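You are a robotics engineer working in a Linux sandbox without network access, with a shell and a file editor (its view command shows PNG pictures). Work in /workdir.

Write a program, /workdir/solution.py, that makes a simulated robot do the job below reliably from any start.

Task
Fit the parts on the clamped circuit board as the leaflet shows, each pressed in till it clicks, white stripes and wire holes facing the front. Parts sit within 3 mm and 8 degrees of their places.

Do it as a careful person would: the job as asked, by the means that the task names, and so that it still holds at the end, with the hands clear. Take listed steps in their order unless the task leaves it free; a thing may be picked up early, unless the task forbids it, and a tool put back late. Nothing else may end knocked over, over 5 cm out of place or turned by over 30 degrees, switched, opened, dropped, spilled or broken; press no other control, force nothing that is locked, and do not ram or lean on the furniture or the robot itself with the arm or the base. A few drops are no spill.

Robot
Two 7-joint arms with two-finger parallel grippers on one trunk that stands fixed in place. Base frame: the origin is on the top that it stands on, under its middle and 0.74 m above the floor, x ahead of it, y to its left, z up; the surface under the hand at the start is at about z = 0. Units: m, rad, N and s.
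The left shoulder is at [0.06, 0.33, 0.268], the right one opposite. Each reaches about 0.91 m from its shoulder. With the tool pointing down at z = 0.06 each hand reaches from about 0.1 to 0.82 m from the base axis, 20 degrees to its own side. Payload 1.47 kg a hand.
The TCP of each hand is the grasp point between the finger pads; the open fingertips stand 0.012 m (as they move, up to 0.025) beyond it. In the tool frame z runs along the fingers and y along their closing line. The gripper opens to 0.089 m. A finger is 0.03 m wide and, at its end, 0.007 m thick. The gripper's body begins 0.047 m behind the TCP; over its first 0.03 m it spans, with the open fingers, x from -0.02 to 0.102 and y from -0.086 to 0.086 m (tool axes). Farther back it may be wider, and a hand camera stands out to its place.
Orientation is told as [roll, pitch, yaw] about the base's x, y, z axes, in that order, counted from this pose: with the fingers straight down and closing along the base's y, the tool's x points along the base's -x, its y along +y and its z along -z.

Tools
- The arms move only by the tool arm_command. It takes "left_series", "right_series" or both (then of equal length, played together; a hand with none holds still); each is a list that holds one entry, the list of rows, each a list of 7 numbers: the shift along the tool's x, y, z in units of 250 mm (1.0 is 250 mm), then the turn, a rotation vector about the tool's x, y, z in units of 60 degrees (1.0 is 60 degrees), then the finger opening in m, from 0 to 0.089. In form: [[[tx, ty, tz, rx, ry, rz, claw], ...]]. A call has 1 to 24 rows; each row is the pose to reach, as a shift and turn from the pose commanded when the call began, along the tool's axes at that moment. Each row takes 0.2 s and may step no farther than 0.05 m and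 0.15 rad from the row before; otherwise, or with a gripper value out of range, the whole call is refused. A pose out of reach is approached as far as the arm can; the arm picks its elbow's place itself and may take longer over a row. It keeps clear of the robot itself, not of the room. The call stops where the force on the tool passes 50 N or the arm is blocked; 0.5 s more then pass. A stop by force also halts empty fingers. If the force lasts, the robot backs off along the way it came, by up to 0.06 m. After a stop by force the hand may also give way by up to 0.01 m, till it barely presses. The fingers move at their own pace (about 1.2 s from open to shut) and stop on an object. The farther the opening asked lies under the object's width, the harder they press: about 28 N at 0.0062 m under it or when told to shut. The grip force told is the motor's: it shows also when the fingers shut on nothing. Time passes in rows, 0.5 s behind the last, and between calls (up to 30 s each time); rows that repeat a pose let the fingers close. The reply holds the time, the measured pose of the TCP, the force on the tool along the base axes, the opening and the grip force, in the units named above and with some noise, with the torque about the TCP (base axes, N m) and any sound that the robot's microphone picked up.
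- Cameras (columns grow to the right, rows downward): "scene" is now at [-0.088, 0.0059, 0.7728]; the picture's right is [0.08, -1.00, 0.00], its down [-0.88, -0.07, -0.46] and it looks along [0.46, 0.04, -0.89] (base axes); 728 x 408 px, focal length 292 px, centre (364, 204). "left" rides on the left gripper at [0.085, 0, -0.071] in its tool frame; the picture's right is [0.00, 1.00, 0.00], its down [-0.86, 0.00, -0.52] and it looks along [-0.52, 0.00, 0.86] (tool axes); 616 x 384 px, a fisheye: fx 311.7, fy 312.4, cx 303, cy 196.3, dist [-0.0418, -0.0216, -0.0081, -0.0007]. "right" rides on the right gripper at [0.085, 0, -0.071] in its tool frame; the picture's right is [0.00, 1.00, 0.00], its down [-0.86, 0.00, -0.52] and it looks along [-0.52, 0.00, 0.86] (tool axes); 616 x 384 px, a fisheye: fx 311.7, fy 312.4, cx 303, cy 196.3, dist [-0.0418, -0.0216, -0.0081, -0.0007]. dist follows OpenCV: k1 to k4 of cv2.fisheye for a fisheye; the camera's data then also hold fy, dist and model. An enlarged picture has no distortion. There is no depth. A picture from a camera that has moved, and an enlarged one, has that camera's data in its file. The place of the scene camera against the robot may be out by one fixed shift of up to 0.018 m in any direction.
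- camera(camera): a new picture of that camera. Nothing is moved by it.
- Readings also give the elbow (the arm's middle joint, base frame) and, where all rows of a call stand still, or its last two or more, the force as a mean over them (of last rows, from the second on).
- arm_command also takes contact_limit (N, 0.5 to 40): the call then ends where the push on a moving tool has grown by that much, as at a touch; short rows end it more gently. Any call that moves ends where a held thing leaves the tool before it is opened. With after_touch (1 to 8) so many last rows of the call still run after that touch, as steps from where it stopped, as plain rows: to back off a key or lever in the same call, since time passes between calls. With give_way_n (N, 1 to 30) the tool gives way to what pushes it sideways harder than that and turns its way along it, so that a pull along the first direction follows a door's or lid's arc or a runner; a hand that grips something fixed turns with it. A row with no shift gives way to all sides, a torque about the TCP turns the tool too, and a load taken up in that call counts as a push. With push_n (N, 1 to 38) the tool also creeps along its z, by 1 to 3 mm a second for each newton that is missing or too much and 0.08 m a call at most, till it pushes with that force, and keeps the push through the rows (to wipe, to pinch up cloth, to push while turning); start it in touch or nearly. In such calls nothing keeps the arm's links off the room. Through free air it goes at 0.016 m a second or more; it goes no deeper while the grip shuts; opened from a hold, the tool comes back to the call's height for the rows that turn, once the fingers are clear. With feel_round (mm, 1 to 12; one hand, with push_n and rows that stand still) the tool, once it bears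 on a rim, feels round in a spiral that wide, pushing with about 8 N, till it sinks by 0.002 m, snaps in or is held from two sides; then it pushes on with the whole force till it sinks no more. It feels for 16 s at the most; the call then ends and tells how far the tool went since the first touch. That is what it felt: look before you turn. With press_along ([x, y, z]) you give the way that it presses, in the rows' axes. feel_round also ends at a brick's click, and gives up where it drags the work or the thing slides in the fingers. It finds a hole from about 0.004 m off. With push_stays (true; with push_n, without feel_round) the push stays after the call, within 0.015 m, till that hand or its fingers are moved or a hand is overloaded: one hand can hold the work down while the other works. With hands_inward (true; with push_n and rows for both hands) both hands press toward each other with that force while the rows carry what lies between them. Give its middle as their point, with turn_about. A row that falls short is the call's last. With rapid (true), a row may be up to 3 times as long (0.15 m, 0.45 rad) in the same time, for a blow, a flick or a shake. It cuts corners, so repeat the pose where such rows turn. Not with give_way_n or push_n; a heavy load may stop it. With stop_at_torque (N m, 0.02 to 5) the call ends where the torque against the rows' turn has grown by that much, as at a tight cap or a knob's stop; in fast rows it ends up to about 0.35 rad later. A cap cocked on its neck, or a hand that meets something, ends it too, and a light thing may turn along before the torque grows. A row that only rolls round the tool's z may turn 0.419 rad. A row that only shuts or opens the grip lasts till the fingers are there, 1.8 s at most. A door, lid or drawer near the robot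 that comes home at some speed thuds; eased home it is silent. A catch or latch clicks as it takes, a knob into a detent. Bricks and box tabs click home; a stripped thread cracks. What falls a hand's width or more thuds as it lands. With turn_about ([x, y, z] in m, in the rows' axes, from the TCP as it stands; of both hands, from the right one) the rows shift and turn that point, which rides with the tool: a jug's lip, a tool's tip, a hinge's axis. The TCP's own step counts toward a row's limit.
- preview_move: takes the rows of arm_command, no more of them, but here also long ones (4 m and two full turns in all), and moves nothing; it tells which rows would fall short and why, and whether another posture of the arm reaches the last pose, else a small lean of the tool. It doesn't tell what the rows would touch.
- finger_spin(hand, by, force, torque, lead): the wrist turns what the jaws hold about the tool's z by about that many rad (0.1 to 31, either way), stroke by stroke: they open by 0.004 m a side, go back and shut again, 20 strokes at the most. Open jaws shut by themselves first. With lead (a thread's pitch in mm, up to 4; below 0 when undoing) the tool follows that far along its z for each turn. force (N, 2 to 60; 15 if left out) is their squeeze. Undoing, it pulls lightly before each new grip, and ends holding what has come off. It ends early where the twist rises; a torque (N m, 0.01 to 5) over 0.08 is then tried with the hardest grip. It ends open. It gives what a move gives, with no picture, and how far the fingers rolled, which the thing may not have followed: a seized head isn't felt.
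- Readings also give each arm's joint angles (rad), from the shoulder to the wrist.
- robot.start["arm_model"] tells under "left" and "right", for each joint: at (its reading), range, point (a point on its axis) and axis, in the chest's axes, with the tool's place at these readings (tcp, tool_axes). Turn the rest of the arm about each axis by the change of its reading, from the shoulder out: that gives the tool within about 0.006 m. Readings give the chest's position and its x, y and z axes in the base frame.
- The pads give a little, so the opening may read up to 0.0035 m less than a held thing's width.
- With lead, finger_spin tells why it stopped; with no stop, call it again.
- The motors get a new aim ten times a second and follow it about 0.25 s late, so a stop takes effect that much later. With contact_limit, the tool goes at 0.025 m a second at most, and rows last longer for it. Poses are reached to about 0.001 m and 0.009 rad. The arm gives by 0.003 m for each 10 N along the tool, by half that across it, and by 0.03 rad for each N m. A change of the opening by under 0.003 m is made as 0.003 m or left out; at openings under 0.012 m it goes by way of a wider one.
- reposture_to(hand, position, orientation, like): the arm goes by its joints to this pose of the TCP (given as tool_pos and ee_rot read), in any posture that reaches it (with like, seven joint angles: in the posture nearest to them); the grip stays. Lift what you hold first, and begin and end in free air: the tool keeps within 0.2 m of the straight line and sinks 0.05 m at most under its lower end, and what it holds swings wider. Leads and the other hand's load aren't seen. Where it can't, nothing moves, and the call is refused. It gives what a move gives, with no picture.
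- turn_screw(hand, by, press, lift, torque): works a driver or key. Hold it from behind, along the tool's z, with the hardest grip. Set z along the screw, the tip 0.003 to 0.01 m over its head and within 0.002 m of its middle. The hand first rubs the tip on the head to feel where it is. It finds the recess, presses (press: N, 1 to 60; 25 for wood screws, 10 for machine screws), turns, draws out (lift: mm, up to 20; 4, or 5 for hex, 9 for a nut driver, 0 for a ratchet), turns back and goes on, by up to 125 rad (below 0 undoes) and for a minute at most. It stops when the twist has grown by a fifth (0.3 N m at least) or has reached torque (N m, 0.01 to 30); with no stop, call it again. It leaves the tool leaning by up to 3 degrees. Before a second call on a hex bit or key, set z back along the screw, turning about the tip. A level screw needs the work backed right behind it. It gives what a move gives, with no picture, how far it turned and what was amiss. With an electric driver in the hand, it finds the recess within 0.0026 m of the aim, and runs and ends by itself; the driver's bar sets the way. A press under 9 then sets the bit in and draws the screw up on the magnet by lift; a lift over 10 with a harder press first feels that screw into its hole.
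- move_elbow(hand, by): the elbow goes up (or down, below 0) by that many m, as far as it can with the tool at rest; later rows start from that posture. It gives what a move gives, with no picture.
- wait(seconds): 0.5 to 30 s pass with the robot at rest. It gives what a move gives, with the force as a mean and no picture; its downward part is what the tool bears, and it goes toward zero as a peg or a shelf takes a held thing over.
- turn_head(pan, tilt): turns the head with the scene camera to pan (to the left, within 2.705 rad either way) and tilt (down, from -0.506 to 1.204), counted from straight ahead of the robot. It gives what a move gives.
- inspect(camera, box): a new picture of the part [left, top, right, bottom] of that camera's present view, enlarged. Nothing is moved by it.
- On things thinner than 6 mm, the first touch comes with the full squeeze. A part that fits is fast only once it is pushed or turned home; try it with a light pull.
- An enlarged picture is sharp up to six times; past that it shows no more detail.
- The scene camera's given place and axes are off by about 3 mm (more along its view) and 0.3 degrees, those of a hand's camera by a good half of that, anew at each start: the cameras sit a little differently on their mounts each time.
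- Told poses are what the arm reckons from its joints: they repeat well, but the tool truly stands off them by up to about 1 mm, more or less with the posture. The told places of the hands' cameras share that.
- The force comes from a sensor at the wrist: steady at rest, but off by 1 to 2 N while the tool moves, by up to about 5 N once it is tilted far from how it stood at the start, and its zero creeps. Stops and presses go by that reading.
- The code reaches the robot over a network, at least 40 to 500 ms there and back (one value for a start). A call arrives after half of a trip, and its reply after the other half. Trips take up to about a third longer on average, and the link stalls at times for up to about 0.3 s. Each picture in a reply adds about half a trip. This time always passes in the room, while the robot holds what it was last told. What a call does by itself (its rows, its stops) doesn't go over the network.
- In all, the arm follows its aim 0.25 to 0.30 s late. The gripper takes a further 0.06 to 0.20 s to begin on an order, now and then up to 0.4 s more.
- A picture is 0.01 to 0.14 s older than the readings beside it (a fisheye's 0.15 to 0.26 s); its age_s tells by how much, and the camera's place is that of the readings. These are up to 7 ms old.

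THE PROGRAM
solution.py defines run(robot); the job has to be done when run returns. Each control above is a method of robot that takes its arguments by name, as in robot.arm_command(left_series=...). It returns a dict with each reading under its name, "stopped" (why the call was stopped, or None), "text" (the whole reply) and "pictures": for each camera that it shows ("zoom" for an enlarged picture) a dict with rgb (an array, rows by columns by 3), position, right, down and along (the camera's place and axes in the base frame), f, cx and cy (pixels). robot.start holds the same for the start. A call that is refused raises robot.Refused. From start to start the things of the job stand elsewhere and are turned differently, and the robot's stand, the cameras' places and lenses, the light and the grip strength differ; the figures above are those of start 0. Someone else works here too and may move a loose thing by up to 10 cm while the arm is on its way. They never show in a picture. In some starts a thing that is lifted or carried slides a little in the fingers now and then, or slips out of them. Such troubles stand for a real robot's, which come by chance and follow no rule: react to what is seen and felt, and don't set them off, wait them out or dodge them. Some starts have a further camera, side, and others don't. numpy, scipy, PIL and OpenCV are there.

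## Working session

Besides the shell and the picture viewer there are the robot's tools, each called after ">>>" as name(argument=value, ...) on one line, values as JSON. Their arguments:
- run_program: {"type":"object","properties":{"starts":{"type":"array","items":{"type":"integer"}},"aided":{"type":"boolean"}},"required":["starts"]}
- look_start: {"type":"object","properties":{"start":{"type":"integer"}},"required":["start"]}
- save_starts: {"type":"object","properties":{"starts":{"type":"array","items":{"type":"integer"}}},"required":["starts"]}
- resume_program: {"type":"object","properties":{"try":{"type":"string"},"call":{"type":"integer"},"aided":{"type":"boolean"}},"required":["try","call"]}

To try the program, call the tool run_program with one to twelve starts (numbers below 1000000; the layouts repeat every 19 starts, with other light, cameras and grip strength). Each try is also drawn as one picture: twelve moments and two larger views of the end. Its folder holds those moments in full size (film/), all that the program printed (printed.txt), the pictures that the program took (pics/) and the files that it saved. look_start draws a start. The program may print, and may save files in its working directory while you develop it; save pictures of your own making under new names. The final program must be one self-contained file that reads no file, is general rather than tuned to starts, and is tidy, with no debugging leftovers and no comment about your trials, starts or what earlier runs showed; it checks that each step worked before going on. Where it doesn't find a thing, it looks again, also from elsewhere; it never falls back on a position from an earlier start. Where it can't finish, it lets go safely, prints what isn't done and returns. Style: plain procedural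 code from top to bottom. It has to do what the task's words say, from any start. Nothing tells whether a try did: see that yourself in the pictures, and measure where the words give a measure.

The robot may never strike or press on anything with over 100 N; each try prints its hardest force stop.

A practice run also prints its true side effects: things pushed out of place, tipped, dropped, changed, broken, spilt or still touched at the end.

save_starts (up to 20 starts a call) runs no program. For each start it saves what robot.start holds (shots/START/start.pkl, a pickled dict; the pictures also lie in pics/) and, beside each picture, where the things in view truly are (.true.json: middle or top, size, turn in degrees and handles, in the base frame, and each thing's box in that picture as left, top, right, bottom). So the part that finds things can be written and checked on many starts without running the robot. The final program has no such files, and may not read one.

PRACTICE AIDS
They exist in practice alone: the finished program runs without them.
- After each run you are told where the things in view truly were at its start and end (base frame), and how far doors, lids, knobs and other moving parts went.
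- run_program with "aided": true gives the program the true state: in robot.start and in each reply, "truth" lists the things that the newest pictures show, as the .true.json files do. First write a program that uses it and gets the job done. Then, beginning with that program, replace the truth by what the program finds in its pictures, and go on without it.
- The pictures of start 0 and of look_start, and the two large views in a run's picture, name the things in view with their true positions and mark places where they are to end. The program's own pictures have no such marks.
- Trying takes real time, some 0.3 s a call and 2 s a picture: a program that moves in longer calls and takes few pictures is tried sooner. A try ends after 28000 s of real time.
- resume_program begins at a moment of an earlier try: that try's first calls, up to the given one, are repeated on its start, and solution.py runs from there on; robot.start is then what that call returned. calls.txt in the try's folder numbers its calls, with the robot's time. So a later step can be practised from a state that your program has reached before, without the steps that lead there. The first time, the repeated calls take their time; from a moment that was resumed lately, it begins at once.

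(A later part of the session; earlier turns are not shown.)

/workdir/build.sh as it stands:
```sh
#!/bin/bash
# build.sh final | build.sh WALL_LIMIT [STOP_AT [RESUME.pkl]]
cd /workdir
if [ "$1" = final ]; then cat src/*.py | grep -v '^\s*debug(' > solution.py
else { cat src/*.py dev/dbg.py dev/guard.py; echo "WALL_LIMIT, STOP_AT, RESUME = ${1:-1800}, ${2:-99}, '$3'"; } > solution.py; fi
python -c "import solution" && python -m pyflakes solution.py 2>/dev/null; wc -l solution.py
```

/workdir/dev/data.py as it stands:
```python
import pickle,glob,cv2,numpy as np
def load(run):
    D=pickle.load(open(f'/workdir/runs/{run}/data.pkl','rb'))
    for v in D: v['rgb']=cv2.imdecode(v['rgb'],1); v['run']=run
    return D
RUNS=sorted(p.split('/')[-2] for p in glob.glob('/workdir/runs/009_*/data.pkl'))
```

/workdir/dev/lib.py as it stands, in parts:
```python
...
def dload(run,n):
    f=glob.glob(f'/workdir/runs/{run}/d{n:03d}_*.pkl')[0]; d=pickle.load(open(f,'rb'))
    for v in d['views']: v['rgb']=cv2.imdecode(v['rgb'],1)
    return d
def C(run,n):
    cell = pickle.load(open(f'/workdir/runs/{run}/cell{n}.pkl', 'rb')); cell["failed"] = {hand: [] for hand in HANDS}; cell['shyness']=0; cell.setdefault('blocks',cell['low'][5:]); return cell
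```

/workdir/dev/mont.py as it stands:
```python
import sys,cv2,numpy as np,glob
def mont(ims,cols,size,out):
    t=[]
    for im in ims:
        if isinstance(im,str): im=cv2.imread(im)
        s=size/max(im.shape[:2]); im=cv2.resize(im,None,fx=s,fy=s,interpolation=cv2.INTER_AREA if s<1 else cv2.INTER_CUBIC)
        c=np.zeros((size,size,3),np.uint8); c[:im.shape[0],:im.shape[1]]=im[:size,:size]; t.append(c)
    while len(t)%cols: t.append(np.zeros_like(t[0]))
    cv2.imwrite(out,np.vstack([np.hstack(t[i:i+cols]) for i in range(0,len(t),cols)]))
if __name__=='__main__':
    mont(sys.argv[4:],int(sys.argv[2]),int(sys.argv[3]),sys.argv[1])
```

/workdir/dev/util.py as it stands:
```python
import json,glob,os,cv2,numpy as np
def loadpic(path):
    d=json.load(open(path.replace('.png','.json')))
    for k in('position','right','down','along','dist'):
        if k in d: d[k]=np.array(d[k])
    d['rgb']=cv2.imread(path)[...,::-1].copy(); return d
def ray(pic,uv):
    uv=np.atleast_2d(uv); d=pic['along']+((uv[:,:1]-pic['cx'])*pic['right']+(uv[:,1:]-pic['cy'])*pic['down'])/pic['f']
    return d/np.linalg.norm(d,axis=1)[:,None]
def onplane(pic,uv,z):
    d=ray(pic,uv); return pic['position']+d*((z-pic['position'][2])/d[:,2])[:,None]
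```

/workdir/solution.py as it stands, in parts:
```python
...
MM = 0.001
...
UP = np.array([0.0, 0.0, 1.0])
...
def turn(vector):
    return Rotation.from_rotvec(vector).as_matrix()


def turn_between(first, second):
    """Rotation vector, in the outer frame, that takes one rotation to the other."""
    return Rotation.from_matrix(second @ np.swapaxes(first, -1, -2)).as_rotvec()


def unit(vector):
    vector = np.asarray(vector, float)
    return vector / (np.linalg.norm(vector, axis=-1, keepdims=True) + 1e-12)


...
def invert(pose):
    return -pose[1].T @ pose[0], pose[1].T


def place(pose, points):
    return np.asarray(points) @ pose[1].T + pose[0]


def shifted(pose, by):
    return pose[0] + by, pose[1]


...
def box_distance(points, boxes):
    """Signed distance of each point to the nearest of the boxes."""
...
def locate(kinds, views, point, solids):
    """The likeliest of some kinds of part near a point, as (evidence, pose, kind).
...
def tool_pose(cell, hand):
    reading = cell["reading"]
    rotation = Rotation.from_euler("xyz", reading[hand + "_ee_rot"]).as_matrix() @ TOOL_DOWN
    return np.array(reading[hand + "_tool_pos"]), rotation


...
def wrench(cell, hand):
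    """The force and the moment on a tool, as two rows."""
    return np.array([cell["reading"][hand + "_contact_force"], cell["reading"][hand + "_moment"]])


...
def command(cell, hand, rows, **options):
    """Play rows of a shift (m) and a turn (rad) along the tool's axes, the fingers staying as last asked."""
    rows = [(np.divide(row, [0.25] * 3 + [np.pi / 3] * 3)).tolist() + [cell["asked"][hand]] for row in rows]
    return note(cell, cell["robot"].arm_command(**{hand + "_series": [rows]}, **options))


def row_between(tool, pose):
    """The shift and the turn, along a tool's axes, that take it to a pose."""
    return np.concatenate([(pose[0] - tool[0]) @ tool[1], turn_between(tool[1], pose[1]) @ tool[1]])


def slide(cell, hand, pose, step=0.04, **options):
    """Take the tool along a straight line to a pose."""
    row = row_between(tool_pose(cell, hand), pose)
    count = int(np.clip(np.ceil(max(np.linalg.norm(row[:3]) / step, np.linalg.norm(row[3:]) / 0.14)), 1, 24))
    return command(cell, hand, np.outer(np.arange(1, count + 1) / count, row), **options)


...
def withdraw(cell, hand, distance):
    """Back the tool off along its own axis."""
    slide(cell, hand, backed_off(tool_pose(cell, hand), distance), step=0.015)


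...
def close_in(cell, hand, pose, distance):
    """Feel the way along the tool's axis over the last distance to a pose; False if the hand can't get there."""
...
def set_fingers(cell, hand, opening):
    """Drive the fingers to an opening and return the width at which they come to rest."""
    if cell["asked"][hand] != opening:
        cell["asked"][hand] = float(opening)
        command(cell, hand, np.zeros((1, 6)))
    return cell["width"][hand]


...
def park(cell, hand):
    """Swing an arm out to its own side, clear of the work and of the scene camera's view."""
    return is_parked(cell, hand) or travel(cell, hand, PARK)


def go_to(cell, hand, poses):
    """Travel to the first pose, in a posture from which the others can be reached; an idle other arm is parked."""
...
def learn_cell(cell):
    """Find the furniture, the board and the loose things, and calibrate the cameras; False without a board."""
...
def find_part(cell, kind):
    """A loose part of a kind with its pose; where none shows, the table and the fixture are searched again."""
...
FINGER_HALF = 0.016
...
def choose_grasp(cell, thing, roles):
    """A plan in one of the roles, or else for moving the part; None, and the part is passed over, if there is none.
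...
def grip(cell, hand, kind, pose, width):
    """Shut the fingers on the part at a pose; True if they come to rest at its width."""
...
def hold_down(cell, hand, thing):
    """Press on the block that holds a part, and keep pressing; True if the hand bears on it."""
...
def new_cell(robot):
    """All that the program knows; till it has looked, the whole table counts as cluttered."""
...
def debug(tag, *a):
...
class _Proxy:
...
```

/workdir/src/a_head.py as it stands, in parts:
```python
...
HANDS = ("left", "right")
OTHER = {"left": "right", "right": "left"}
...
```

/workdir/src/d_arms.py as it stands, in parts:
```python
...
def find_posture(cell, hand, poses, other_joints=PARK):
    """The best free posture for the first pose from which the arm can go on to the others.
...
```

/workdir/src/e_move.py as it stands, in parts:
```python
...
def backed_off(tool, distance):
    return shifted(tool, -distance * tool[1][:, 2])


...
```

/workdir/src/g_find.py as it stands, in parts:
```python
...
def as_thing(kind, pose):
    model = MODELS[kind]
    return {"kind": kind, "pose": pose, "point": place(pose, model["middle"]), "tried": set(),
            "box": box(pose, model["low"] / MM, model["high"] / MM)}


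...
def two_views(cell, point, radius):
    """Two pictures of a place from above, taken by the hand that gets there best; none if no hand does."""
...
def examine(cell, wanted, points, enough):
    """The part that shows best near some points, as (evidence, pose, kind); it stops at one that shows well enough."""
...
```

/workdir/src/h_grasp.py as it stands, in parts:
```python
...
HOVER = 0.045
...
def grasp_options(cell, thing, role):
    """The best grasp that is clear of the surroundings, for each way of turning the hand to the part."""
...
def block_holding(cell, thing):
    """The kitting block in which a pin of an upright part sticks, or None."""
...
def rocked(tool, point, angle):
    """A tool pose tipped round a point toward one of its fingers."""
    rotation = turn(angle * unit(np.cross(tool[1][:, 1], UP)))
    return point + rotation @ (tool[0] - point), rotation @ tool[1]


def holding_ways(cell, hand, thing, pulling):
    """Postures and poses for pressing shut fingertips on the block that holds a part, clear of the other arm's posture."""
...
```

```bash
cd /workdir && grep -h "STOP.*limit" runs/037_*/trace.txt | cut -c1-60,120-330; grep -h "limit" runs/037_start30/calls.txt | head -3; tail -22 runs/037_start30/calls.txt | cut -c1-250 | head -14; ls runs/037_start30/film
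```

```text
63 w104 t107.6 arm_command r1x[0.0, 0.0, 0.0, 0.0, 0.0, 0.0, g0.0 STOP stopped in row 1 (left hand): the force on the tool passed its limit at 50 N (the readings are from after the 
53 w107 t102.5 arm_command r7x[0.4, -1.3, -0.9, 17.1, -0.3, 0 g23.0 STOP stopped in row 2 (right hand): the force on the tool passed its limit at 108 N (the readings are from after th
57 w97 t96.6 arm_command r1x[2.9, 0.0, -1.6, 0.0, -5.7, -0.028.0 STOP stopped in row 1 (right hand): the force on the tool passed its limit at 50 N (the readings are from after the
54 w109 t115.6 arm_command r1x[-0.1, -3.4, -0.4, -5.3, -0.0,.8 g28.2 STOP stopped in row 1 (right hand): the force on the tool passed its limit at 50 N (the readings are from after the
63 w116 t115.3 arm_command r1x[0.0, 0.0, 0.0, 0.0, 0.0, 0.0,0.1 STOP stopped in row 1 (left hand): the force on the tool passed its limit at 50 N (the readings are from after the 
41 78.3 s arm_command
42 80.3 s arm_command
43 85.8 s reposture_to
44 88.5 s reposture_to
45 91.1 s reposture_to
46 92.7 s arm_command
47 93.9 s arm_command
48 94.7 s arm_command
49 96.1 s arm_command
50 97.5 s arm_command
51 99.5 s arm_command
52 101.5 s arm_command
53 102.5 s arm_command
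54 103.3 s arm_command
00_0s.png
01_12s.png
02_13s.png
03_25s.png
04_36s.png
05_41s.png
06_71s.png
07_78s.png
08_91s.png
09_102s.png
10_107s.png
11_117s.png
```

View /workdir/runs/037_start30/film.png

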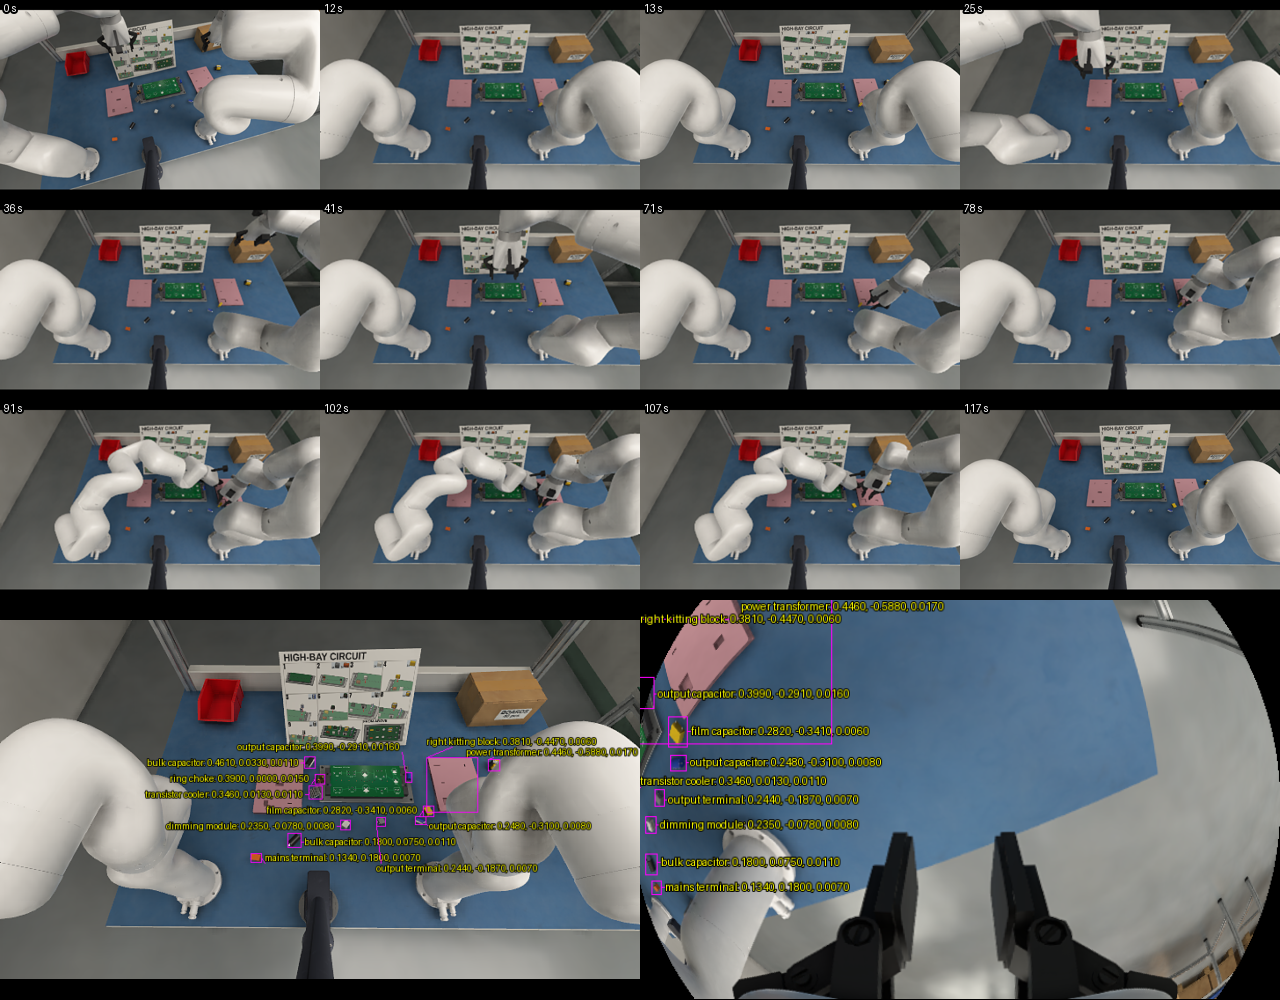

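```bash
cd /workdir/dev && export OMP_NUM_THREADS=1 OPENBLAS_NUM_THREADS=1 && cat > t5.py <<'E'
from lib import *
cell=C('033_start68',3); d=dload('037_start11',2); cell['attempted']=[]
thing=as_thing('film capacitor',d['pose']); cell['loose']=[t for t in cell['loose'] if np.linalg.norm(t['point']-thing['point'])>0.03]+[thing]
print(thing['pose'],block_holding(cell,thing))
for role in ('top','anyhow'):
  for o in sorted(grasp_options(cell,thing,role),key=lambda o:-o['merit']):
    if abs(o['tool'][1][2,1])>0.1: continue
    s=''
    for hand in HANDS:
        trial=dict(cell,width={**cell['width'],hand:o['opening']})
        way=[backed_off(o['tool'],HOVER),o['tool']]
        f=find_posture(trial,hand,way)
        if f:
            ok=[a for a in (-.42,-.28,-.14,.14,.28,.42) if find_posture(trial,hand,way+[rocked(o['tool'],thing['pose'][0],a)])]
            h=next(holding_ways(trial,OTHER[hand],thing,f[1]),None)
            s+=f" {hand} c{f[0]:.1f} {ok} hold {None if h is None else round(np.linalg.norm(h[1][0]-thing['pose'][0])*1000)}"
    print(role,round(o['merit'],2),round(o['width']*1000),'z',o['tool'][1][:,2].round(2),'x',o['tool'][1][:,0].round(2),'tipz',round(o['tips'][2]*1000),s)
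E
python t5.py
```

```text
(array([ 0.28 , -0.37 ,  0.012]), array([[ 0.728,  0.685,  0.002],
       [-0.685,  0.728,  0.002],
       [ 0.   , -0.003,  1.   ]])) (array([ 0.381, -0.444,  0.006]), array([[ 1.  , -0.03,  0.  ],
       [ 0.03,  1.  ,  0.  ],
       [ 0.  ,  0.  ,  1.  ]]), array([0.1  , 0.075, 0.006]))
top 3.38 26 z [-0. -0. -1.] x [ 0.69  0.73 -0.  ] tipz 20 
top 3.38 12 z [-0. -0. -1.] x [-0.73  0.69 -0.  ] tipz 20 
top 3.38 26 z [-0. -0. -1.] x [-0.69 -0.73  0.  ] tipz 20 
top 3.38 12 z [-0. -0. -1.] x [ 0.73 -0.69  0.  ] tipz 20 
anyhow 2.18 12 z [ 0.28 -0.26 -0.92] x [-0.67  0.63 -0.38] tipz 17 
anyhow 2.18 12 z [ 0.28 -0.26 -0.92] x [ 0.67 -0.63  0.38] tipz 17 
anyhow 2.08 26 z [-0. -0. -1.] x [ 0.69  0.73 -0.  ] tipz 18 
anyhow 2.08 12 z [-0. -0. -1.] x [-0.73  0.69 -0.  ] tipz 18 
anyhow 2.08 26 z [-0. -0. -1.] x [-0.69 -0.73  0.  ] tipz 18 
anyhow 2.08 12 z [-0. -0. -1.] x [ 0.73 -0.69  0.  ] tipz 18 
anyhow 2.07 12 z [-0.28  0.26 -0.92] x [ 0.67 -0.63 -0.38] tipz 24  right c0.1 [-0.42, -0.28, -0.14, 0.14, 0.28, 0.42] hold 130
anyhow 2.07 12 z [-0.28  0.26 -0.92] x [-0.67  0.63  0.38] tipz 24  right c0.6 [-0.42, -0.28, -0.14, 0.14, 0.28, 0.42] hold 130
anyhow 2.05 26 z [-0.26 -0.28 -0.92] x [ 0.63  0.67 -0.39] tipz 24  left c0.3 [0.14, 0.28, 0.42] hold 90 right c0.2 [-0.42, -0.28, -0.14, 0.14, 0.28, 0.42] hold None
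anyhow 2.05 26 z [-0.26 -0.28 -0.92] x [-0.63 -0.67  0.39] tipz 24  left c0.1 [-0.42, -0.28, -0.14] hold 90 right c0.3 [-0.28, -0.14, 0.14, 0.28, 0.42] hold None
anyhow 2.02 26 z [ 0.26  0.28 -0.92] x [0.63 0.67 0.38] tipz 24 
anyhow 2.02 26 z [ 0.26  0.28 -0.92] x [-0.63 -0.67 -0.38] tipz 24 
anyhow 1.89 12 z [ 0.51 -0.49 -0.71] x [ 0.52 -0.48  0.71] tipz 16 
anyhow 1.89 12 z [ 0.51 -0.49 -0.71] x [-0.52  0.48 -0.71] tipz 16 
anyhow 1.78 12 z [-0.52  0.48 -0.71] x [-0.51  0.49  0.71] tipz 23  right c0.9 [-0.42, -0.28, -0.14, 0.14, 0.28, 0.42] hold None
anyhow 1.78 12 z [-0.52  0.48 -0.71] x [ 0.51 -0.49 -0.71] tipz 23  right c0.1 [-0.28, -0.14, 0.14, 0.28] hold None
anyhow 1.66 26 z [-0.49 -0.52 -0.71] x [-0.48 -0.51  0.71] tipz 28  left c0.3 [-0.42, -0.28, -0.14, 0.14] hold 90 right c1.0 [-0.42, -0.28, -0.14, 0.14, 0.28, 0.42] hold None
anyhow 1.66 26 z [-0.49 -0.52 -0.71] x [ 0.48  0.51 -0.71] tipz 28 
anyhow 1.63 26 z [ 0.48  0.51 -0.71] x [-0.49 -0.52 -0.71] tipz 28 
anyhow 1.63 26 z [ 0.48  0.51 -0.71] x [0.49 0.52 0.71] tipz 28 
anyhow 1.21 12 z [ 0.67 -0.63 -0.38] x [-0.28  0.26 -0.92] tipz 21 
anyhow 1.21 12 z [ 0.67 -0.63 -0.38] x [ 0.28 -0.26  0.92] tipz 21 
anyhow 1.16 12 z [-0.67  0.63 -0.38] x [ 0.28 -0.26 -0.92] tipz 27 
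anyhow 1.16 12 z [-0.67  0.63 -0.38] x [-0.28  0.26  0.92] tipz 27  right c0.4 [-0.42, -0.28, -0.14, 0.14, 0.28, 0.42] hold None
anyhow 1.03 26 z [ 0.63  0.67 -0.39] x [-0.26 -0.28 -0.92] tipz 32 
anyhow 1.03 26 z [ 0.63  0.67 -0.39] x [0.26 0.28 0.92] tipz 32 
anyhow 1.02 26 z [-0.63 -0.67 -0.38] x [ 0.26  0.28 -0.92] tipz 32 
anyhow 1.02 26 z [-0.63 -0.67 -0.38] x [-0.26 -0.28  0.92] tipz 32 
```

```bash
cd /workdir && cat > dev/exp5.py <<'E'

def run(robot):
    mode = (int(os.getcwd().split('start')[-1]) // 19) % 5
    robot = _Proxy(robot, 1200)
    cell = new_cell(robot); learn_cell(cell)
    cell["to fit"] = ["film capacitor"]
    thing = find_part(cell, "film capacitor"); pose = thing["pose"]
    blk = block_holding(cell, thing)
    pins = place(pose, np.array([(-9, 0, -3), (9, 0, -3)]) * MM)
    k = box_distance(pins, [blk]).argmin(); pin = pins[k] + 0.003 * UP; inward = unit(pins[k] - pins[1 - k]); side = np.cross(UP, inward)
    if mode < 2:
        hand = 'left'; sgn = 1 if mode == 0 else -1
        for o in sorted(grasp_options(cell, thing, 'anyhow'), key=lambda o: -o['merit']):
            if abs(o['tool'][1][2, 1]) < 0.1 and o['width'] > 0.02:
                R = turn(sgn * side * 0.42); end = pin + R @ (o['tool'][0] - pin), R @ o['tool'][1]
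                way = [backed_off(o['tool'], HOVER), o['tool'], end]
                if find_posture(dict(cell, width={**cell['width'], hand: o['opening']}), hand, way):
                    plan = dict(o, way=way); break
        else: print('no plan'); return
    else:
        plan = choose_grasp(cell, thing, ("top", "foot")); hand = plan["hand"]
    print('mode', mode, plan['role'], hand, plan['tool'][1][:, 2], 'pin in block', place(invert(blk[:2]), pins[k]) / MM)
    set_fingers(cell, hand, plan["opening"]); go_to(cell, hand, plan["way"])
    print('close', close_in(cell, hand, plan["tool"], HOVER - 0.01))
    tool = tool_pose(cell, hand); un = wrench(cell, hand)
    room = plan["tips"][2] - FINGER_HALF * abs(tool[1][2, 0]) - pose[0][2]
    deep = shifted(tool, -UP * np.clip(room - 0.004, 0, 0.008))
    print('held', hold_down(cell, OTHER[hand], thing), wrench(cell, OTHER[hand])[0], np.linalg.norm(tool_pose(cell, OTHER[hand])[0] - pin))
    slide(cell, hand, deep); grip(cell, hand, "film capacitor", pose, plan["width"])
    if mode == 3: set_fingers(cell, hand, 0.02); set_fingers(cell, hand, plan["width"] + 0.0015)
    w0 = cell['width'][hand]
    aim = [deep]
    def about(point, vec, by=np.zeros(3)):
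        R = turn(vec); return point + R @ (deep[0] - point) + by, R @ deep[1]
    def go(target, tag):
        row = row_between(aim[0], target); n = int(max(1, np.ceil(np.linalg.norm(row[3:]) / 0.08)))
        r = command(cell, hand, np.outer(np.arange(1, n + 1) / n, row)); aim[0] = target if not r['stopped'] else tool_pose(cell, hand)
        w = wrench(cell, hand) - un
        print(' ', tag, w[0].round(1), w[1].round(2), 'lag', ((tool_pose(cell, hand)[0] - target[0]) / MM).round(1), 'w', round(cell['width'][hand] / MM, 1), 'o', wrench(cell, OTHER[hand])[0].round(), (r['stopped'] or '')[:90], r.get('heard') or '')
        return np.linalg.norm(w[0]) < 35 and not r['stopped'] and (mode < 2 or abs(cell['width'][hand] - w0) < 0.0012)
    if mode < 2: steps = [(about(pin + (0.004 * inward if sgn > 0 else -0.002 * inward), sgn * side * a, 2 * MM * UP), round(a, 2)) for a in list(np.arange(0.07, 0.5, 0.07)) + [0.3, 0.1]]
    if mode == 2: steps = [(about(pin, UP * a, (1 + 0.4 * i) * MM * -inward + 1.5 * MM * UP), a) for i, a in enumerate([0.2, -0.2] * 8 + [0])]
    if mode == 3: steps = [(about(pin, UP * a, (1 + 0.4 * i) * MM * -inward), a) for i, a in enumerate([0.35, -0.35] * 8 + [0])]
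    if mode == 4: steps = [(about(pin, UP * a, 3 * MM * UP), a) for i, a in enumerate([0.2, 0.4, 0.2, 0, -0.2, -0.4, -0.2, 0] * 3)]
    for target, tag in steps:
        if not go(target, tag): break
    if mode < 2: go(shifted(aim[0], 0.006 * UP), 'up'); go(shifted(aim[0], 0.006 * UP), 'up')
    set_fingers(cell, hand, plan['width'] + 0.016); print(wrench(cell, hand) - un); withdraw(cell, hand, HOVER); withdraw(cell, OTHER[hand], HOVER)
    for h in HANDS: park(cell, h)
E
./build.sh 1500 && cat dev/exp5.py >> solution.py && python -c "import solution"
```

```text
2122 solution.py
```

>>> run_program(starts=[11,30,49,68,87], aided=true)

```text
start 11: the program ran to its end; ended at 52 s after 38 calls; force stops 0; side effects: none; picture: runs/040_start11/film.png
truly, at the start (base frame, m): mains terminal middle [0.134, 0.18, 0.007], turned -98.0 degrees; film capacitor middle [0.279, -0.37, 0.02], turned -43.0 degrees; ring choke middle [0.39, 0.0, 0.015], turned -4.0 degrees; dimming module middle [0.235, -0.078, 0.008], turned -35.0 degrees; bulk capacitor middle [0.461, 0.033, 0.011], turned -28.0 degrees; bulk capacitor middle [0.18, 0.075, 0.011], turned 138.0 degrees; power transformer middle [0.446, -0.588, 0.017], turned 72.0 degrees; transistor cooler middle [0.346, 0.013, 0.011], turned -73.0 degrees; output capacitor middle [0.399, -0.291, 0.016], turned 174.0 degrees; output capacitor middle [0.248, -0.31, 0.008], turned -118.0 degrees; output terminal middle [0.244, -0.187, 0.007], turned 24.0 degrees; leaflet middle [0.627, -0.091, 0.133], turned -87.0 degrees; left kitting block middle [0.37, 0.13, 0.006], turned -90.0 degrees; right kitting block middle [0.382, -0.444, 0.006], turned -88.0 degrees
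truly, at the end (base frame, m): mains terminal middle [0.134, 0.18, 0.007], turned -98.0 degrees; film capacitor middle [0.279, -0.37, 0.02], turned -43.0 degrees; ring choke middle [0.39, 0.0, 0.015], turned -4.0 degrees; dimming module middle [0.235, -0.078, 0.008], turned -35.0 degrees; bulk capacitor middle [0.461, 0.033, 0.011], turned -28.0 degrees; bulk capacitor middle [0.18, 0.075, 0.011], turned 138.0 degrees; power transformer middle [0.446, -0.588, 0.017], turned 72.0 degrees; transistor cooler middle [0.346, 0.013, 0.011], turned -73.0 degrees; output capacitor middle [0.399, -0.291, 0.016], turned 174.0 degrees; output capacitor middle [0.248, -0.31, 0.008], turned -118.0 degrees; output terminal middle [0.244, -0.187, 0.007], turned 24.0 degrees; right kitting block middle [0.382, -0.444, 0.006], turned -88.0 degrees
no plan

start 30: the program ran to its end; ended at 106 s after 67 calls; force stops 0; side effects: none; picture: runs/040_start30/film.png
truly, at the start (base frame, m): mains terminal middle [0.134, 0.18, 0.007], turned -98.0 degrees; film capacitor middle [0.279, -0.37, 0.02], turned -43.0 degrees; ring choke middle [0.39, 0.0, 0.015], turned -4.0 degrees; dimming module middle [0.235, -0.078, 0.008], turned -35.0 degrees; bulk capacitor middle [0.461, 0.033, 0.011], turned -28.0 degrees; bulk capacitor middle [0.18, 0.075, 0.011], turned 138.0 degrees; power transformer middle [0.446, -0.588, 0.017], turned 72.0 degrees; transistor cooler middle [0.346, 0.013, 0.011], turned -73.0 degrees; output capacitor middle [0.399, -0.291, 0.016], turned 174.0 degrees; output capacitor middle [0.248, -0.31, 0.008], turned -118.0 degrees; output terminal middle [0.244, -0.187, 0.007], turned 24.0 degrees; right kitting block middle [0.382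, -0.444, 0.006], turned -88.0 degrees; leaflet middle [0.627, -0.091, 0.133], turned -87.0 degrees; left kitting block middle [0.37, 0.13, 0.006], turned -90.0 degrees
truly, at the end (base frame, m): mains terminal middle [0.134, 0.18, 0.007], turned -98.0 degrees; film capacitor middle [0.28, -0.368, 0.021], turned -43.0 degrees; ring choke middle [0.39, 0.0, 0.015], turned -4.0 degrees; dimming module middle [0.235, -0.078, 0.008], turned -35.0 degrees; bulk capacitor middle [0.461, 0.033, 0.011], turned -28.0 degrees; bulk capacitor middle [0.18, 0.075, 0.011], turned 138.0 degrees; power transformer middle [0.446, -0.588, 0.017], turned 72.0 degrees; transistor cooler middle [0.346, 0.013, 0.011], turned -73.0 degrees; output capacitor middle [0.399, -0.291, 0.016], turned 174.0 degrees; output capacitor middle [0.248, -0.31, 0.008], turned -118.0 degrees; output terminal middle [0.244, -0.187, 0.007], turned 24.0 degrees; right kitting block middle [0.383, -0.443, 0.006], turned -88.0 degrees
mode 1 anyhow left [-0.262 -0.285 -0.922] pin in block [-92.655  70.544   3.227]
close True
held True [-7.8  5.2 28.9] 0.0993910761382856
  0.07 [-1.7 -0.9 -4. ] [ 0.01  0.1  -0.03] lag [-0.9  0.2 -2.4] w 26.0 o [-6.  4. 23.]  
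  0.14 [-1.7 -0.4 -0.5] [0.16 0.17 0.02] lag [-0.8  0.  -1.6] w 26.0 o [-6.  4. 22.]  
  0.21 [-1.3 -0.5 -0.2] [ 0.17  0.19 -0.08] lag [-0.8  0.2 -1.1] w 26.3 o [-7.  4. 23.]  
  0.28 [-1.1 -0.2 -0.7] [0.11 0.12 0.09] lag [-0.6  0.  -0.5] w 26.3 o [-6.  4. 23.]  
  0.35 [-2.3  0.6 -0.8] [0.22 0.18 0.09] lag [-0.4  0.4 -0.3] w 26.9 o [-6.  4. 22.]  
  0.42 [-1.5  0.4 -0.3] [0.18 0.22 0.04] lag [-0.5 -0.2 -0. ] w 26.9 o [-6.  4. 22.]  
  0.49 [-2.3 -0.6 -0.3] [0.18 0.16 0.17] lag [-0.4  0.4  0.4] w 27.2 o [-6.  4. 22.]  
  0.3 [-2.4  1.4  0.9] [ 0.06  0.08 -0.03] lag [-0.9  0.   0.3] w 26.3 o [-6.  4. 22.]  
  0.1 [-1.7  1.1  0.8] [0.02 0.   0.02] lag [-0.4 -0.3  0.9] w 26.3 o [-6.  5. 22.]  
  up [ 1.1 -5.5 -7.1] [-0.12  0.   -0.02] lag [-0.5 -0.2 -5.1] w 26.3 o [-6.  4. 23.]  
  up [  2.9  -7.9 -13.6] [-0.23 -0.07  0.01] lag [  0.3   0.7 -10.8] w 26.3 o [-5.  6. 24.]  
[[-0.6   0.2  -0.2 ]
 [-0.04 -0.05  0.03]]

start 49: the program ran to its end; ended at 117 s after 60 calls; force stops 1, the hardest at 50 N; side effects: none; picture: runs/040_start49/film.png
truly, at the start (base frame, m): mains terminal middle [0.134, 0.18, 0.007], turned -98.0 degrees; film capacitor middle [0.279, -0.37, 0.02], turned -43.0 degrees; ring choke middle [0.39, 0.0, 0.015], turned -4.0 degrees; dimming module middle [0.235, -0.078, 0.008], turned -35.0 degrees; bulk capacitor middle [0.461, 0.033, 0.011], turned -28.0 degrees; bulk capacitor middle [0.18, 0.075, 0.011], turned 138.0 degrees; power transformer middle [0.446, -0.588, 0.017], turned 72.0 degrees; transistor cooler middle [0.346, 0.013, 0.011], turned -73.0 degrees; output capacitor middle [0.399, -0.291, 0.016], turned 174.0 degrees; output capacitor middle [0.248, -0.31, 0.008], turned -118.0 degrees; output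 terminal middle [0.244, -0.187, 0.007], turned 24.0 degrees; leaflet middle [0.627, -0.091, 0.133], turned -87.0 degrees; left kitting block middle [0.37, 0.13, 0.006], turned -90.0 degrees; right kitting block middle [0.382, -0.444, 0.006], turned -88.0 degrees
truly, at the end (base frame, m): mains terminal middle [0.134, 0.18, 0.007], turned -98.0 degrees; film capacitor middle [0.278, -0.37, 0.019], turned -43.0 degrees; ring choke middle [0.39, 0.0, 0.015], turned -4.0 degrees; dimming module middle [0.235, -0.078, 0.008], turned -35.0 degrees; bulk capacitor middle [0.461, 0.033, 0.011], turned -28.0 degrees; bulk capacitor middle [0.18, 0.075, 0.011], turned 138.0 degrees; power transformer middle [0.446, -0.588, 0.017], turned 72.0 degrees; transistor cooler middle [0.346, 0.013, 0.011], turned -73.0 degrees; output capacitor middle [0.399, -0.291, 0.016], turned 174.0 degrees; output capacitor middle [0.248, -0.31, 0.008], turned -118.0 degrees; output terminal middle [0.244, -0.187, 0.007], turned 24.0 degrees; right kitting block middle [0.383, -0.445, 0.006], turned -88.0 degrees
mode 2 anyhow right [-0.277  0.256 -0.926] pin in block [-93.83   70.577   2.92 ]
close True
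held True [-5.5  4.6 12.4] 0.12592310247557129
  0.2 [-2.5 -8.6 -0.3] [-0.37  0.37 -0.11] lag [ 0.3 -0.4 -1. ] w 12.0 o [-9. 14. 26.]  
  -0.2 [ 0.  -0.7  3.3] [-0.1   0.   -0.38] lag [ 0.3 -1.3  1. ] w 12.4 o [-4.  1.  1.] stopped in row 1 (right hand): the force on the tool passed its limit at 50 N (the reading 
[[-0.2   0.1   0.2 ]
 [-0.03 -0.03  0.  ]]

start 68: the program ran to its end; ended at 135 s after 60 calls; force stops 0; side effects: none; picture: runs/040_start68/film.png
truly, at the start (base frame, m): mains terminal middle [0.134, 0.18, 0.007], turned -98.0 degrees; film capacitor middle [0.279, -0.37, 0.02], turned -43.0 degrees; ring choke middle [0.39, 0.0, 0.015], turned -4.0 degrees; dimming module middle [0.235, -0.078, 0.008], turned -35.0 degrees; bulk capacitor middle [0.461, 0.033, 0.011], turned -28.0 degrees; bulk capacitor middle [0.18, 0.075, 0.011], turned 138.0 degrees; power transformer middle [0.446, -0.588, 0.017], turned 72.0 degrees; transistor cooler middle [0.346, 0.013, 0.011], turned -73.0 degrees; output capacitor middle [0.399, -0.292, 0.016], turned 174.0 degrees; output capacitor middle [0.248, -0.31, 0.008], turned -118.0 degrees; output terminal middle [0.244, -0.187, 0.007], turned 23.0 degrees; leaflet middle [0.627, -0.091, 0.133], turned -87.0 degrees; right kitting block middle [0.382, -0.444, 0.006], turned -88.0 degrees; left kitting block middle [0.37, 0.13, 0.006], turned -90.0 degrees; board carton middle [0.71, -0.65, 0.06], turned -86.0 degrees
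truly, at the end (base frame, m): mains terminal middle [0.134, 0.18, 0.007], turned -98.0 degrees; film capacitor middle [0.277, -0.37, 0.019], turned -44.0 degrees; ring choke middle [0.39, 0.0, 0.015], turned -4.0 degrees; dimming module middle [0.235, -0.078, 0.008], turned -35.0 degrees; bulk capacitor middle [0.461, 0.033, 0.011], turned -28.0 degrees; bulk capacitor middle [0.18, 0.075, 0.011], turned 138.0 degrees; power transformer middle [0.446, -0.588, 0.017], turned 72.0 degrees; transistor cooler middle [0.346, 0.013, 0.011], turned -73.0 degrees; output capacitor middle [0.399, -0.292, 0.016], turned 174.0 degrees; output capacitor middle [0.248, -0.31, 0.008], turned -118.0 degrees; output terminal middle [0.244, -0.187, 0.007], turned 23.0 degrees; right kitting block middle [0.383, -0.445, 0.006], turned -88.0 degrees
mode 3 anyhow right [-0.273  0.252 -0.928] pin in block [-93.533  71.127   4.146]
close True
held True [-3.9  8.7 16.7] 0.12523265757858915
  0.35 [3.2 1.9 0.2] [-0.02  0.01 -0.35] lag [ 1.6 -0.3  1.3] w 16.1 o [-5. 10. 21.]  
[[ 0.1   0.3  -0.3 ]
 [-0.02  0.03  0.01]]

start 87: the program ran to its end; ended at 123 s after 60 calls; force stops 1, the hardest at 50 N; side effects: none; picture: runs/040_start87/film.png
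truly, at the start (base frame, m): mains terminal middle [0.134, 0.18, 0.007], turned -98.0 degrees; film capacitor middle [0.279, -0.37, 0.02], turned -43.0 degrees; ring choke middle [0.39, 0.0, 0.015], turned -4.0 degrees; dimming module middle [0.235, -0.078, 0.008], turned -35.0 degrees; bulk capacitor middle [0.461, 0.033, 0.011], turned -28.0 degrees; bulk capacitor middle [0.18, 0.075, 0.011], turned 138.0 degrees; power transformer middle [0.446, -0.588, 0.017], turned 72.0 degrees; transistor cooler middle [0.346, 0.013, 0.011], turned -73.0 degrees; output capacitor middle [0.399, -0.292, 0.016], turned 174.0 degrees; output capacitor middle [0.248, -0.31, 0.008], turned -118.0 degrees; output terminal middle [0.244, -0.187, 0.007], turned 23.0 degrees; leaflet middle [0.627, -0.091, 0.133], turned -87.0 degrees; right kitting block middle [0.382, -0.444, 0.006], turned -88.0 degrees; left kitting block middle [0.37, 0.13, 0.006], turned -90.0 degrees; board carton middle [0.71, -0.65, 0.06], turned -86.0 degrees
truly, at the end (base frame, m): mains terminal middle [0.134, 0.18, 0.007], turned -98.0 degrees; film capacitor middle [0.277, -0.369, 0.019], turned -38.0 degrees; ring choke middle [0.39, 0.0, 0.015], turned -4.0 degrees; dimming module middle [0.235, -0.078, 0.008], turned -35.0 degrees; bulk capacitor middle [0.461, 0.033, 0.011], turned -28.0 degrees; bulk capacitor middle [0.18, 0.075, 0.011], turned 138.0 degrees; power transformer middle [0.446, -0.588, 0.017], turned 72.0 degrees; transistor cooler middle [0.346, 0.013, 0.011], turned -73.0 degrees; output capacitor middle [0.399, -0.292, 0.016], turned 174.0 degrees; output capacitor middle [0.219, -0.213, 0.008], turned -127.0 degrees; output terminal middle [0.244, -0.187, 0.007], turned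 23.0 degrees; right kitting block middle [0.387, -0.438, 0.006], turned -84.0 degrees
mode 4 anyhow right [-0.279  0.258 -0.925] pin in block [-94.192  71.477   3.321]
close True
held True [-4.2  8.8 16.7] 0.12640307272571152
  0.2 [-2.3 -5.9 -5.5] [-0.12  0.11 -0.19] lag [ 0.1 -0.7 -0.6] w 12.0 o [-6. 13. 24.]  
  0.4 [-1.4 -5.  -2.3] [-0.22  0.02 -0.32] lag [ 0.  -0.7 -0.9] w 12.4 o [-4.  8. 21.]  
  0.2 [0.2 0.3 4.3] [-0.05  0.02 -0.35] lag [ 2.3 -0.5  2.4] w 13.6 o [0. 0. 0.] stopped in row 3 (right hand): the force on the tool passed its limit at 50 N (the reading 
[[-0.5   0.3  -0.1 ]
 [-0.03 -0.06 -0.01]]
```

```bash
cd /workdir && cat > dev/exp5.py <<'E'

def run(robot):
    mode = (int(os.getcwd().split('start')[-1]) // 19) % 5
    robot = _Proxy(robot, 1200)
    cell = new_cell(robot); learn_cell(cell)
    cell["to fit"] = ["film capacitor"]
    thing = find_part(cell, "film capacitor"); pose = thing["pose"]
    blk = block_holding(cell, thing)
    pins = place(pose, np.array([(-9, 0, -3), (9, 0, -3)]) * MM)
    k = box_distance(pins, [blk]).argmin(); pin = pins[k] + 0.003 * UP; inward = unit(pins[k] - pins[1 - k]); side = -np.cross(UP, inward)
    hand = 'left'
    for o in sorted(grasp_options(cell, thing, 'anyhow'), key=lambda o: -o['merit']):
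        if abs(o['tool'][1][2, 1]) < 0.1 and o['width'] > 0.02:
            R = turn(side * 0.6); end = pin + R @ (o['tool'][0] - pin), R @ o['tool'][1]
            way = [backed_off(o['tool'], HOVER), o['tool'], end]
            if find_posture(dict(cell, width={**cell['width'], hand: o['opening']}), hand, way):
                plan = dict(o, way=way); break
    else: print('no plan'); return
    print('mode', mode, plan['role'], hand, plan['tool'][1][:, 2], 'pin in block', place(invert(blk[:2]), pins[k]) / MM)
    set_fingers(cell, hand, plan["opening"]); go_to(cell, hand, plan["way"])
    print('close', close_in(cell, hand, plan["tool"], HOVER - 0.01))
    tool = tool_pose(cell, hand); un = wrench(cell, hand)
    room = plan["tips"][2] - FINGER_HALF * abs(tool[1][2, 0]) - pose[0][2]
    deep = shifted(tool, -UP * np.clip(room - 0.004, 0, 0.008))
    print('held', hold_down(cell, OTHER[hand], thing), wrench(cell, OTHER[hand])[0], np.linalg.norm(tool_pose(cell, OTHER[hand])[0] - pin))
    slide(cell, hand, deep); grip(cell, hand, "film capacitor", pose, plan["width"])
    aim = [deep]
    def about(a, up=0., out=0., pivot=-0.002):
        R = turn(side * a); point = pin + pivot * inward; return point + R @ (deep[0] - point) + (up * UP - out * inward) * MM, R @ deep[1]
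    def go(target, tag):
        if target is None:
            set_fingers(cell, hand, plan['width'] + 0.008); slide(cell, hand, deep); set_fingers(cell, hand, 0); aim[0] = deep; print('  regrip', cell['width'][hand]); return cell['width'][hand] > 0.02
        row = row_between(aim[0], target); n = int(max(1, np.ceil(np.linalg.norm(row[3:]) / 0.08)))
        r = command(cell, hand, np.outer(np.arange(1, n + 1) / n, row)); aim[0] = target if not r['stopped'] else tool_pose(cell, hand)
        w = wrench(cell, hand) - un; t = tool_pose(cell, hand)
        print(' ', tag, w[0].round(1), w[1].round(2), 'lag', ((t[0] - target[0]) / MM).round(1), round(turn_between(deep[1], t[1]) @ side, 2), 'w', round(cell['width'][hand] / MM, 1), 'o', wrench(cell, OTHER[hand])[0].round(), (r['stopped'] or '')[:90], r.get('heard') or '')
        return np.linalg.norm(w[0]) < 35 and not r['stopped'] and cell['width'][hand] > 0.004
    if mode == 0: steps = [(about(0.5, 5), .5), (about(0, 8), 0), (None, 0)] * 5 + [(about(0, 10), 'up')]
    if mode == 1: steps = [(about(a, 2, 0, -0.007), round(a, 2)) for a in np.arange(0.2, 1.11, 0.15)] + [(about(1.1, 12), 'up')]
    if mode == 2: steps = [(about(a, 5 + i), a) for i, a in enumerate([0.6, 0] * 6)]
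    if mode == 3: steps = [(about(0.5, 2), .5)] + [(about(0.5, 2 + d, d / 2), d) for d in (4, 8, 12, 16, 20)]
    if mode == 4: steps = [(about(0.3, 2), .3), (about(0.6, 2), .6)]
    for target, tag in steps:
        if not go(target, tag): break
    set_fingers(cell, hand, plan['width'] + 0.016); print(wrench(cell, hand)[0] - un[0]); withdraw(cell, hand, HOVER); withdraw(cell, OTHER[hand], HOVER)
    park(cell, OTHER[hand]); park(cell, hand)
    thing = examine(cell, dict(thing), "film capacitor") if 0 else None
    vs = two_views(cell, pin, 0.04); sc, p, kd = locate(["film capacitor"], vs, pose[0] + 0.008 * UP, cell['low'])
    debug('examine', 'film capacitor', pin, (sc, p, kd), vs)
    if kd: print('now', round(sc), place(invert(blk[:2]), place(p, np.array([(-9, 0, 0), (9, 0, 0)]) * MM)) / MM)
E
./build.sh 1500 && cat dev/exp5.py >> solution.py && python -c "import solution"; cat src/g_find.py
```

```text
2122 solution.py


# ---------------------------------------------------------------- picking out one part

# Seen from above: size (mm), shares of orange, yellow and blue, and brightness against the mat.
LOOKS = {"mains terminal": (22, 0.95, 0, 0, 0), "output terminal": (20, 0, 0, 0, 0.17),
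         "dimming module": (25, 0, 0, 0, 0.45), "film capacitor": (27, 0, 0.8, 0, 0.1),
         "output capacitor": (22, 0, 0, 0.7, -0.2), "ring choke": (26, 0.4, 0.07, 0, -0.45),
         "transistor cooler": (36, 0, 0, 0, 0.1), "transformer": (38, 0, 0.5, 0, -0.2),
         "bulk capacitor": (30, 0, 0, 0, -0.45)}
UPRIGHT_LOOKS = {"bulk capacitor": (21, 0, 0, 0, 0.4), "output capacitor": (16, 0, 0, 0.3, 0.3)}
LEAST_EVIDENCE = 22
SURE_EVIDENCE = 42


def unlikeness(spot, kind):
    looks = LOOKS[kind], UPRIGHT_LOOKS.get(kind, LOOKS[kind])
    return (np.linalg.norm(np.subtract(spot["looks"], looks) / (7, 0.2, 0.2, 0.2, 0.25), axis=1) + (0, 1.5)).min()


def as_thing(kind, pose):
    model = MODELS[kind]
    return {"kind": kind, "pose": pose, "point": place(pose, model["middle"]), "tried": set(),
            "box": box(pose, model["low"] / MM, model["high"] / MM)}


def forget(cell, thing):
    cell["loose"] = [other for other in cell["loose"] if other is not thing]


def in_sight(cell, eye, point):
    """Whether neither the furniture nor the robot's trunk hides the surroundings of a point."""
    around = point + 0.02 * np.vstack([np.eye(3)[:2], -np.eye(3)[:2]])
    trunk = trunk_balls(cell)
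    trunk = trunk[trunk[:, 2] > 0.04]
    return not (meets_boxes(eye, around, grown(cell["tall"], -0.012)) | meets_balls(eye, around, trunk - (0, 0, 0, 0.01))).any()


def two_views(cell, point, radius):
    """Two pictures of a place from above, taken by the hand that gets there best; none if no hand does."""
    plans, roomy = [], dict(cell, tall=grown(cell["tall"], 0.012))
    for lean, distance in ((0.35, 0.19), (0.1, 0.22), (0.7, 0.2), (-0.2, 0.25), (1.0, 0.22)):
        for hand, heading in itertools.product(HANDS, np.arange(6) * np.pi / 3):
            pose = aim_pose(point, heading, lean, distance)
            poses = [shifted(pose, side * 0.045 * pose[1][:, 1]) for side in (1, -1)]
            if all(in_sight(cell, place(pose, CAMERA_AT), point) for pose in poses):
                found = find_posture(dict(roomy, width={**cell["width"], hand: OPEN}), hand, poses)
                if found:
                    plans.append((found[0] - 1.5 * SIDE[hand] * point[1] - 0.2 * is_parked(cell, OTHER[hand]), hand, poses))
        for _, hand, poses in sorted(plans, key=lambda plan: plan[0])[:3]:
            set_fingers(cell, hand, OPEN)
            if go_to(cell, hand, poses):
                first = look(cell, hand, point, radius)
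                slide(cell, hand, poses[1])
                return [first, look(cell, hand, point, radius)]
    return []


def plausible_kinds(cell, wanted, views, point):
    """The kinds yet to be fitted that what shows near a point could be mistaken for, if it may be the wanted one."""
    seen = [colours(crop(view, point, 1.0, 28)) for view in views]
    areas = np.array([sum(layers[name].sum() for layers in seen) / len(seen) for name in ("orange", "yellow", "blue")])
    if min((1 - layers["mat"]).sum() for layers in seen) < 80:
        return []
    marks = {kind: np.array(LOOKS[kind][1:4]) > 0.3 for kind in cell["to fit"]}
    kinds = [kind for kind, mark in marks.items() if (areas[mark] > 25).all()
             and (not marks[wanted].any() or (mark == marks[wanted]).all())]
    return kinds if wanted in kinds else []


def examine(cell, wanted, points, enough):
    """The part that shows best near some points, as (evidence, pose, kind); it stops at one that shows well enough."""
    middle = np.mean(points, 0)
    views = two_views(cell, middle, 0.035 + np.abs(points - middle).max())
    sunk_blocks = [(middle - PIN_LENGTH * MM * UP, axes, half) for middle, axes, half in cell["blocks"]]
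    solids = [TABLE] + fixture_boxes(cell["board"]) + sunk_blocks + fitted_boxes(cell)
    best = -np.inf, None, None
    for point in points if views else []:
        kinds = plausible_kinds(cell, wanted, views, point)
        if kinds:
            best = max(best, locate(kinds, views, point, solids), key=lambda fit: fit[0])
        if best[0] > enough:
            break
    debug("examine", wanted, middle, best, views)
    return best


def enter(cell, kind, pose):
    """Put a recognised part on the list of loose things, in place of the spots that it explains."""
    thing = as_thing(kind, pose)
    footprint = [(thing["box"][0], thing["box"][1], thing["box"][2] + 0.006)]
    cell["loose"] = [other for other in cell["loose"]
                     if box_distance(other["point"] + np.outer([0, 0.012, 0.024], UP), footprint).min() > 0] + [thing]
    return thing


def search_spots(cell, kind, limit):
    """Look closely at the loose things that are not too unlike a kind, till one proves to be of it."""
    def rank(spot):
        if kind in spot["tried"] or spot["kind"] not in (None, kind):
            return np.inf
        if spot["kind"]:
            return 0.3
        doubt = unlikeness(spot, kind) + max(0, 3 - 6 * spot["strength"])
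        doubt += 3 * (box_distance(spot["point"], cell["tall"]) < 0.02 or spot["point"][0] < 0.04)
        return doubt * (0.3 if spot.get("fresh") else 1) * (0.3 if floor_under(cell, spot["point"]) > 0.02 else 1)

    around = 0.018 * np.array([(0, 0, 0), (1, 0, 0), (-1, 0, 0), (0, 1, 0), (0, -1, 0)])
    for _ in range(7):
        if cell["stale"]:
            survey_again(cell)
        spot = min(cell["loose"], key=rank, default=None)
        if spot is None or rank(spot) > limit:
            break
        expected = spot["kind"] or (not spot.get("fresh") and rank(spot) < 2)
        spot["tried"].add(kind)
        score, pose, found = examine(cell, kind, spot["point"] + around, SURE_EVIDENCE)
        if score > LEAST_EVIDENCE:
            thing = enter(cell, found, pose)
            if found == kind:
                return thing
        elif expected:
            cell["stale"] = True
    return None


def search_fixture(cell, kind, sections):
    """Look over sections of the fixture, against which a colourless part doesn't stand out from afar."""
    for xs, height in sections:
        points = np.array(list(itertools.product(xs, np.arange(-56, 57, 28), [height]))) * MM
        score, pose, found = examine(cell, kind, place(shifted(cell["board"], -UP * BOARD_TOP), points), 1.5 * SURE_EVIDENCE)
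        if score > SURE_EVIDENCE:
            thing = enter(cell, found, pose)
            if found == kind:
                return thing
    return None


def find_part(cell, kind):
    """A loose part of a kind with its pose; where none shows, the table and the fixture are searched again."""
    ends = [((-137,), 18), ((137,), 18)]
    board = [((x - 28, x, x + 28), 36) for x in (-84, 0, 84)]
    for limit, sections in ((3.5, ends), (5.0, board), (8.0, ends)):
        thing = search_spots(cell, kind, limit) or search_fixture(cell, kind, sections)
        if thing:
            return thing
        cell["stale"] = True
        if sections is board:
            cell["loose"] = []
    return None
```

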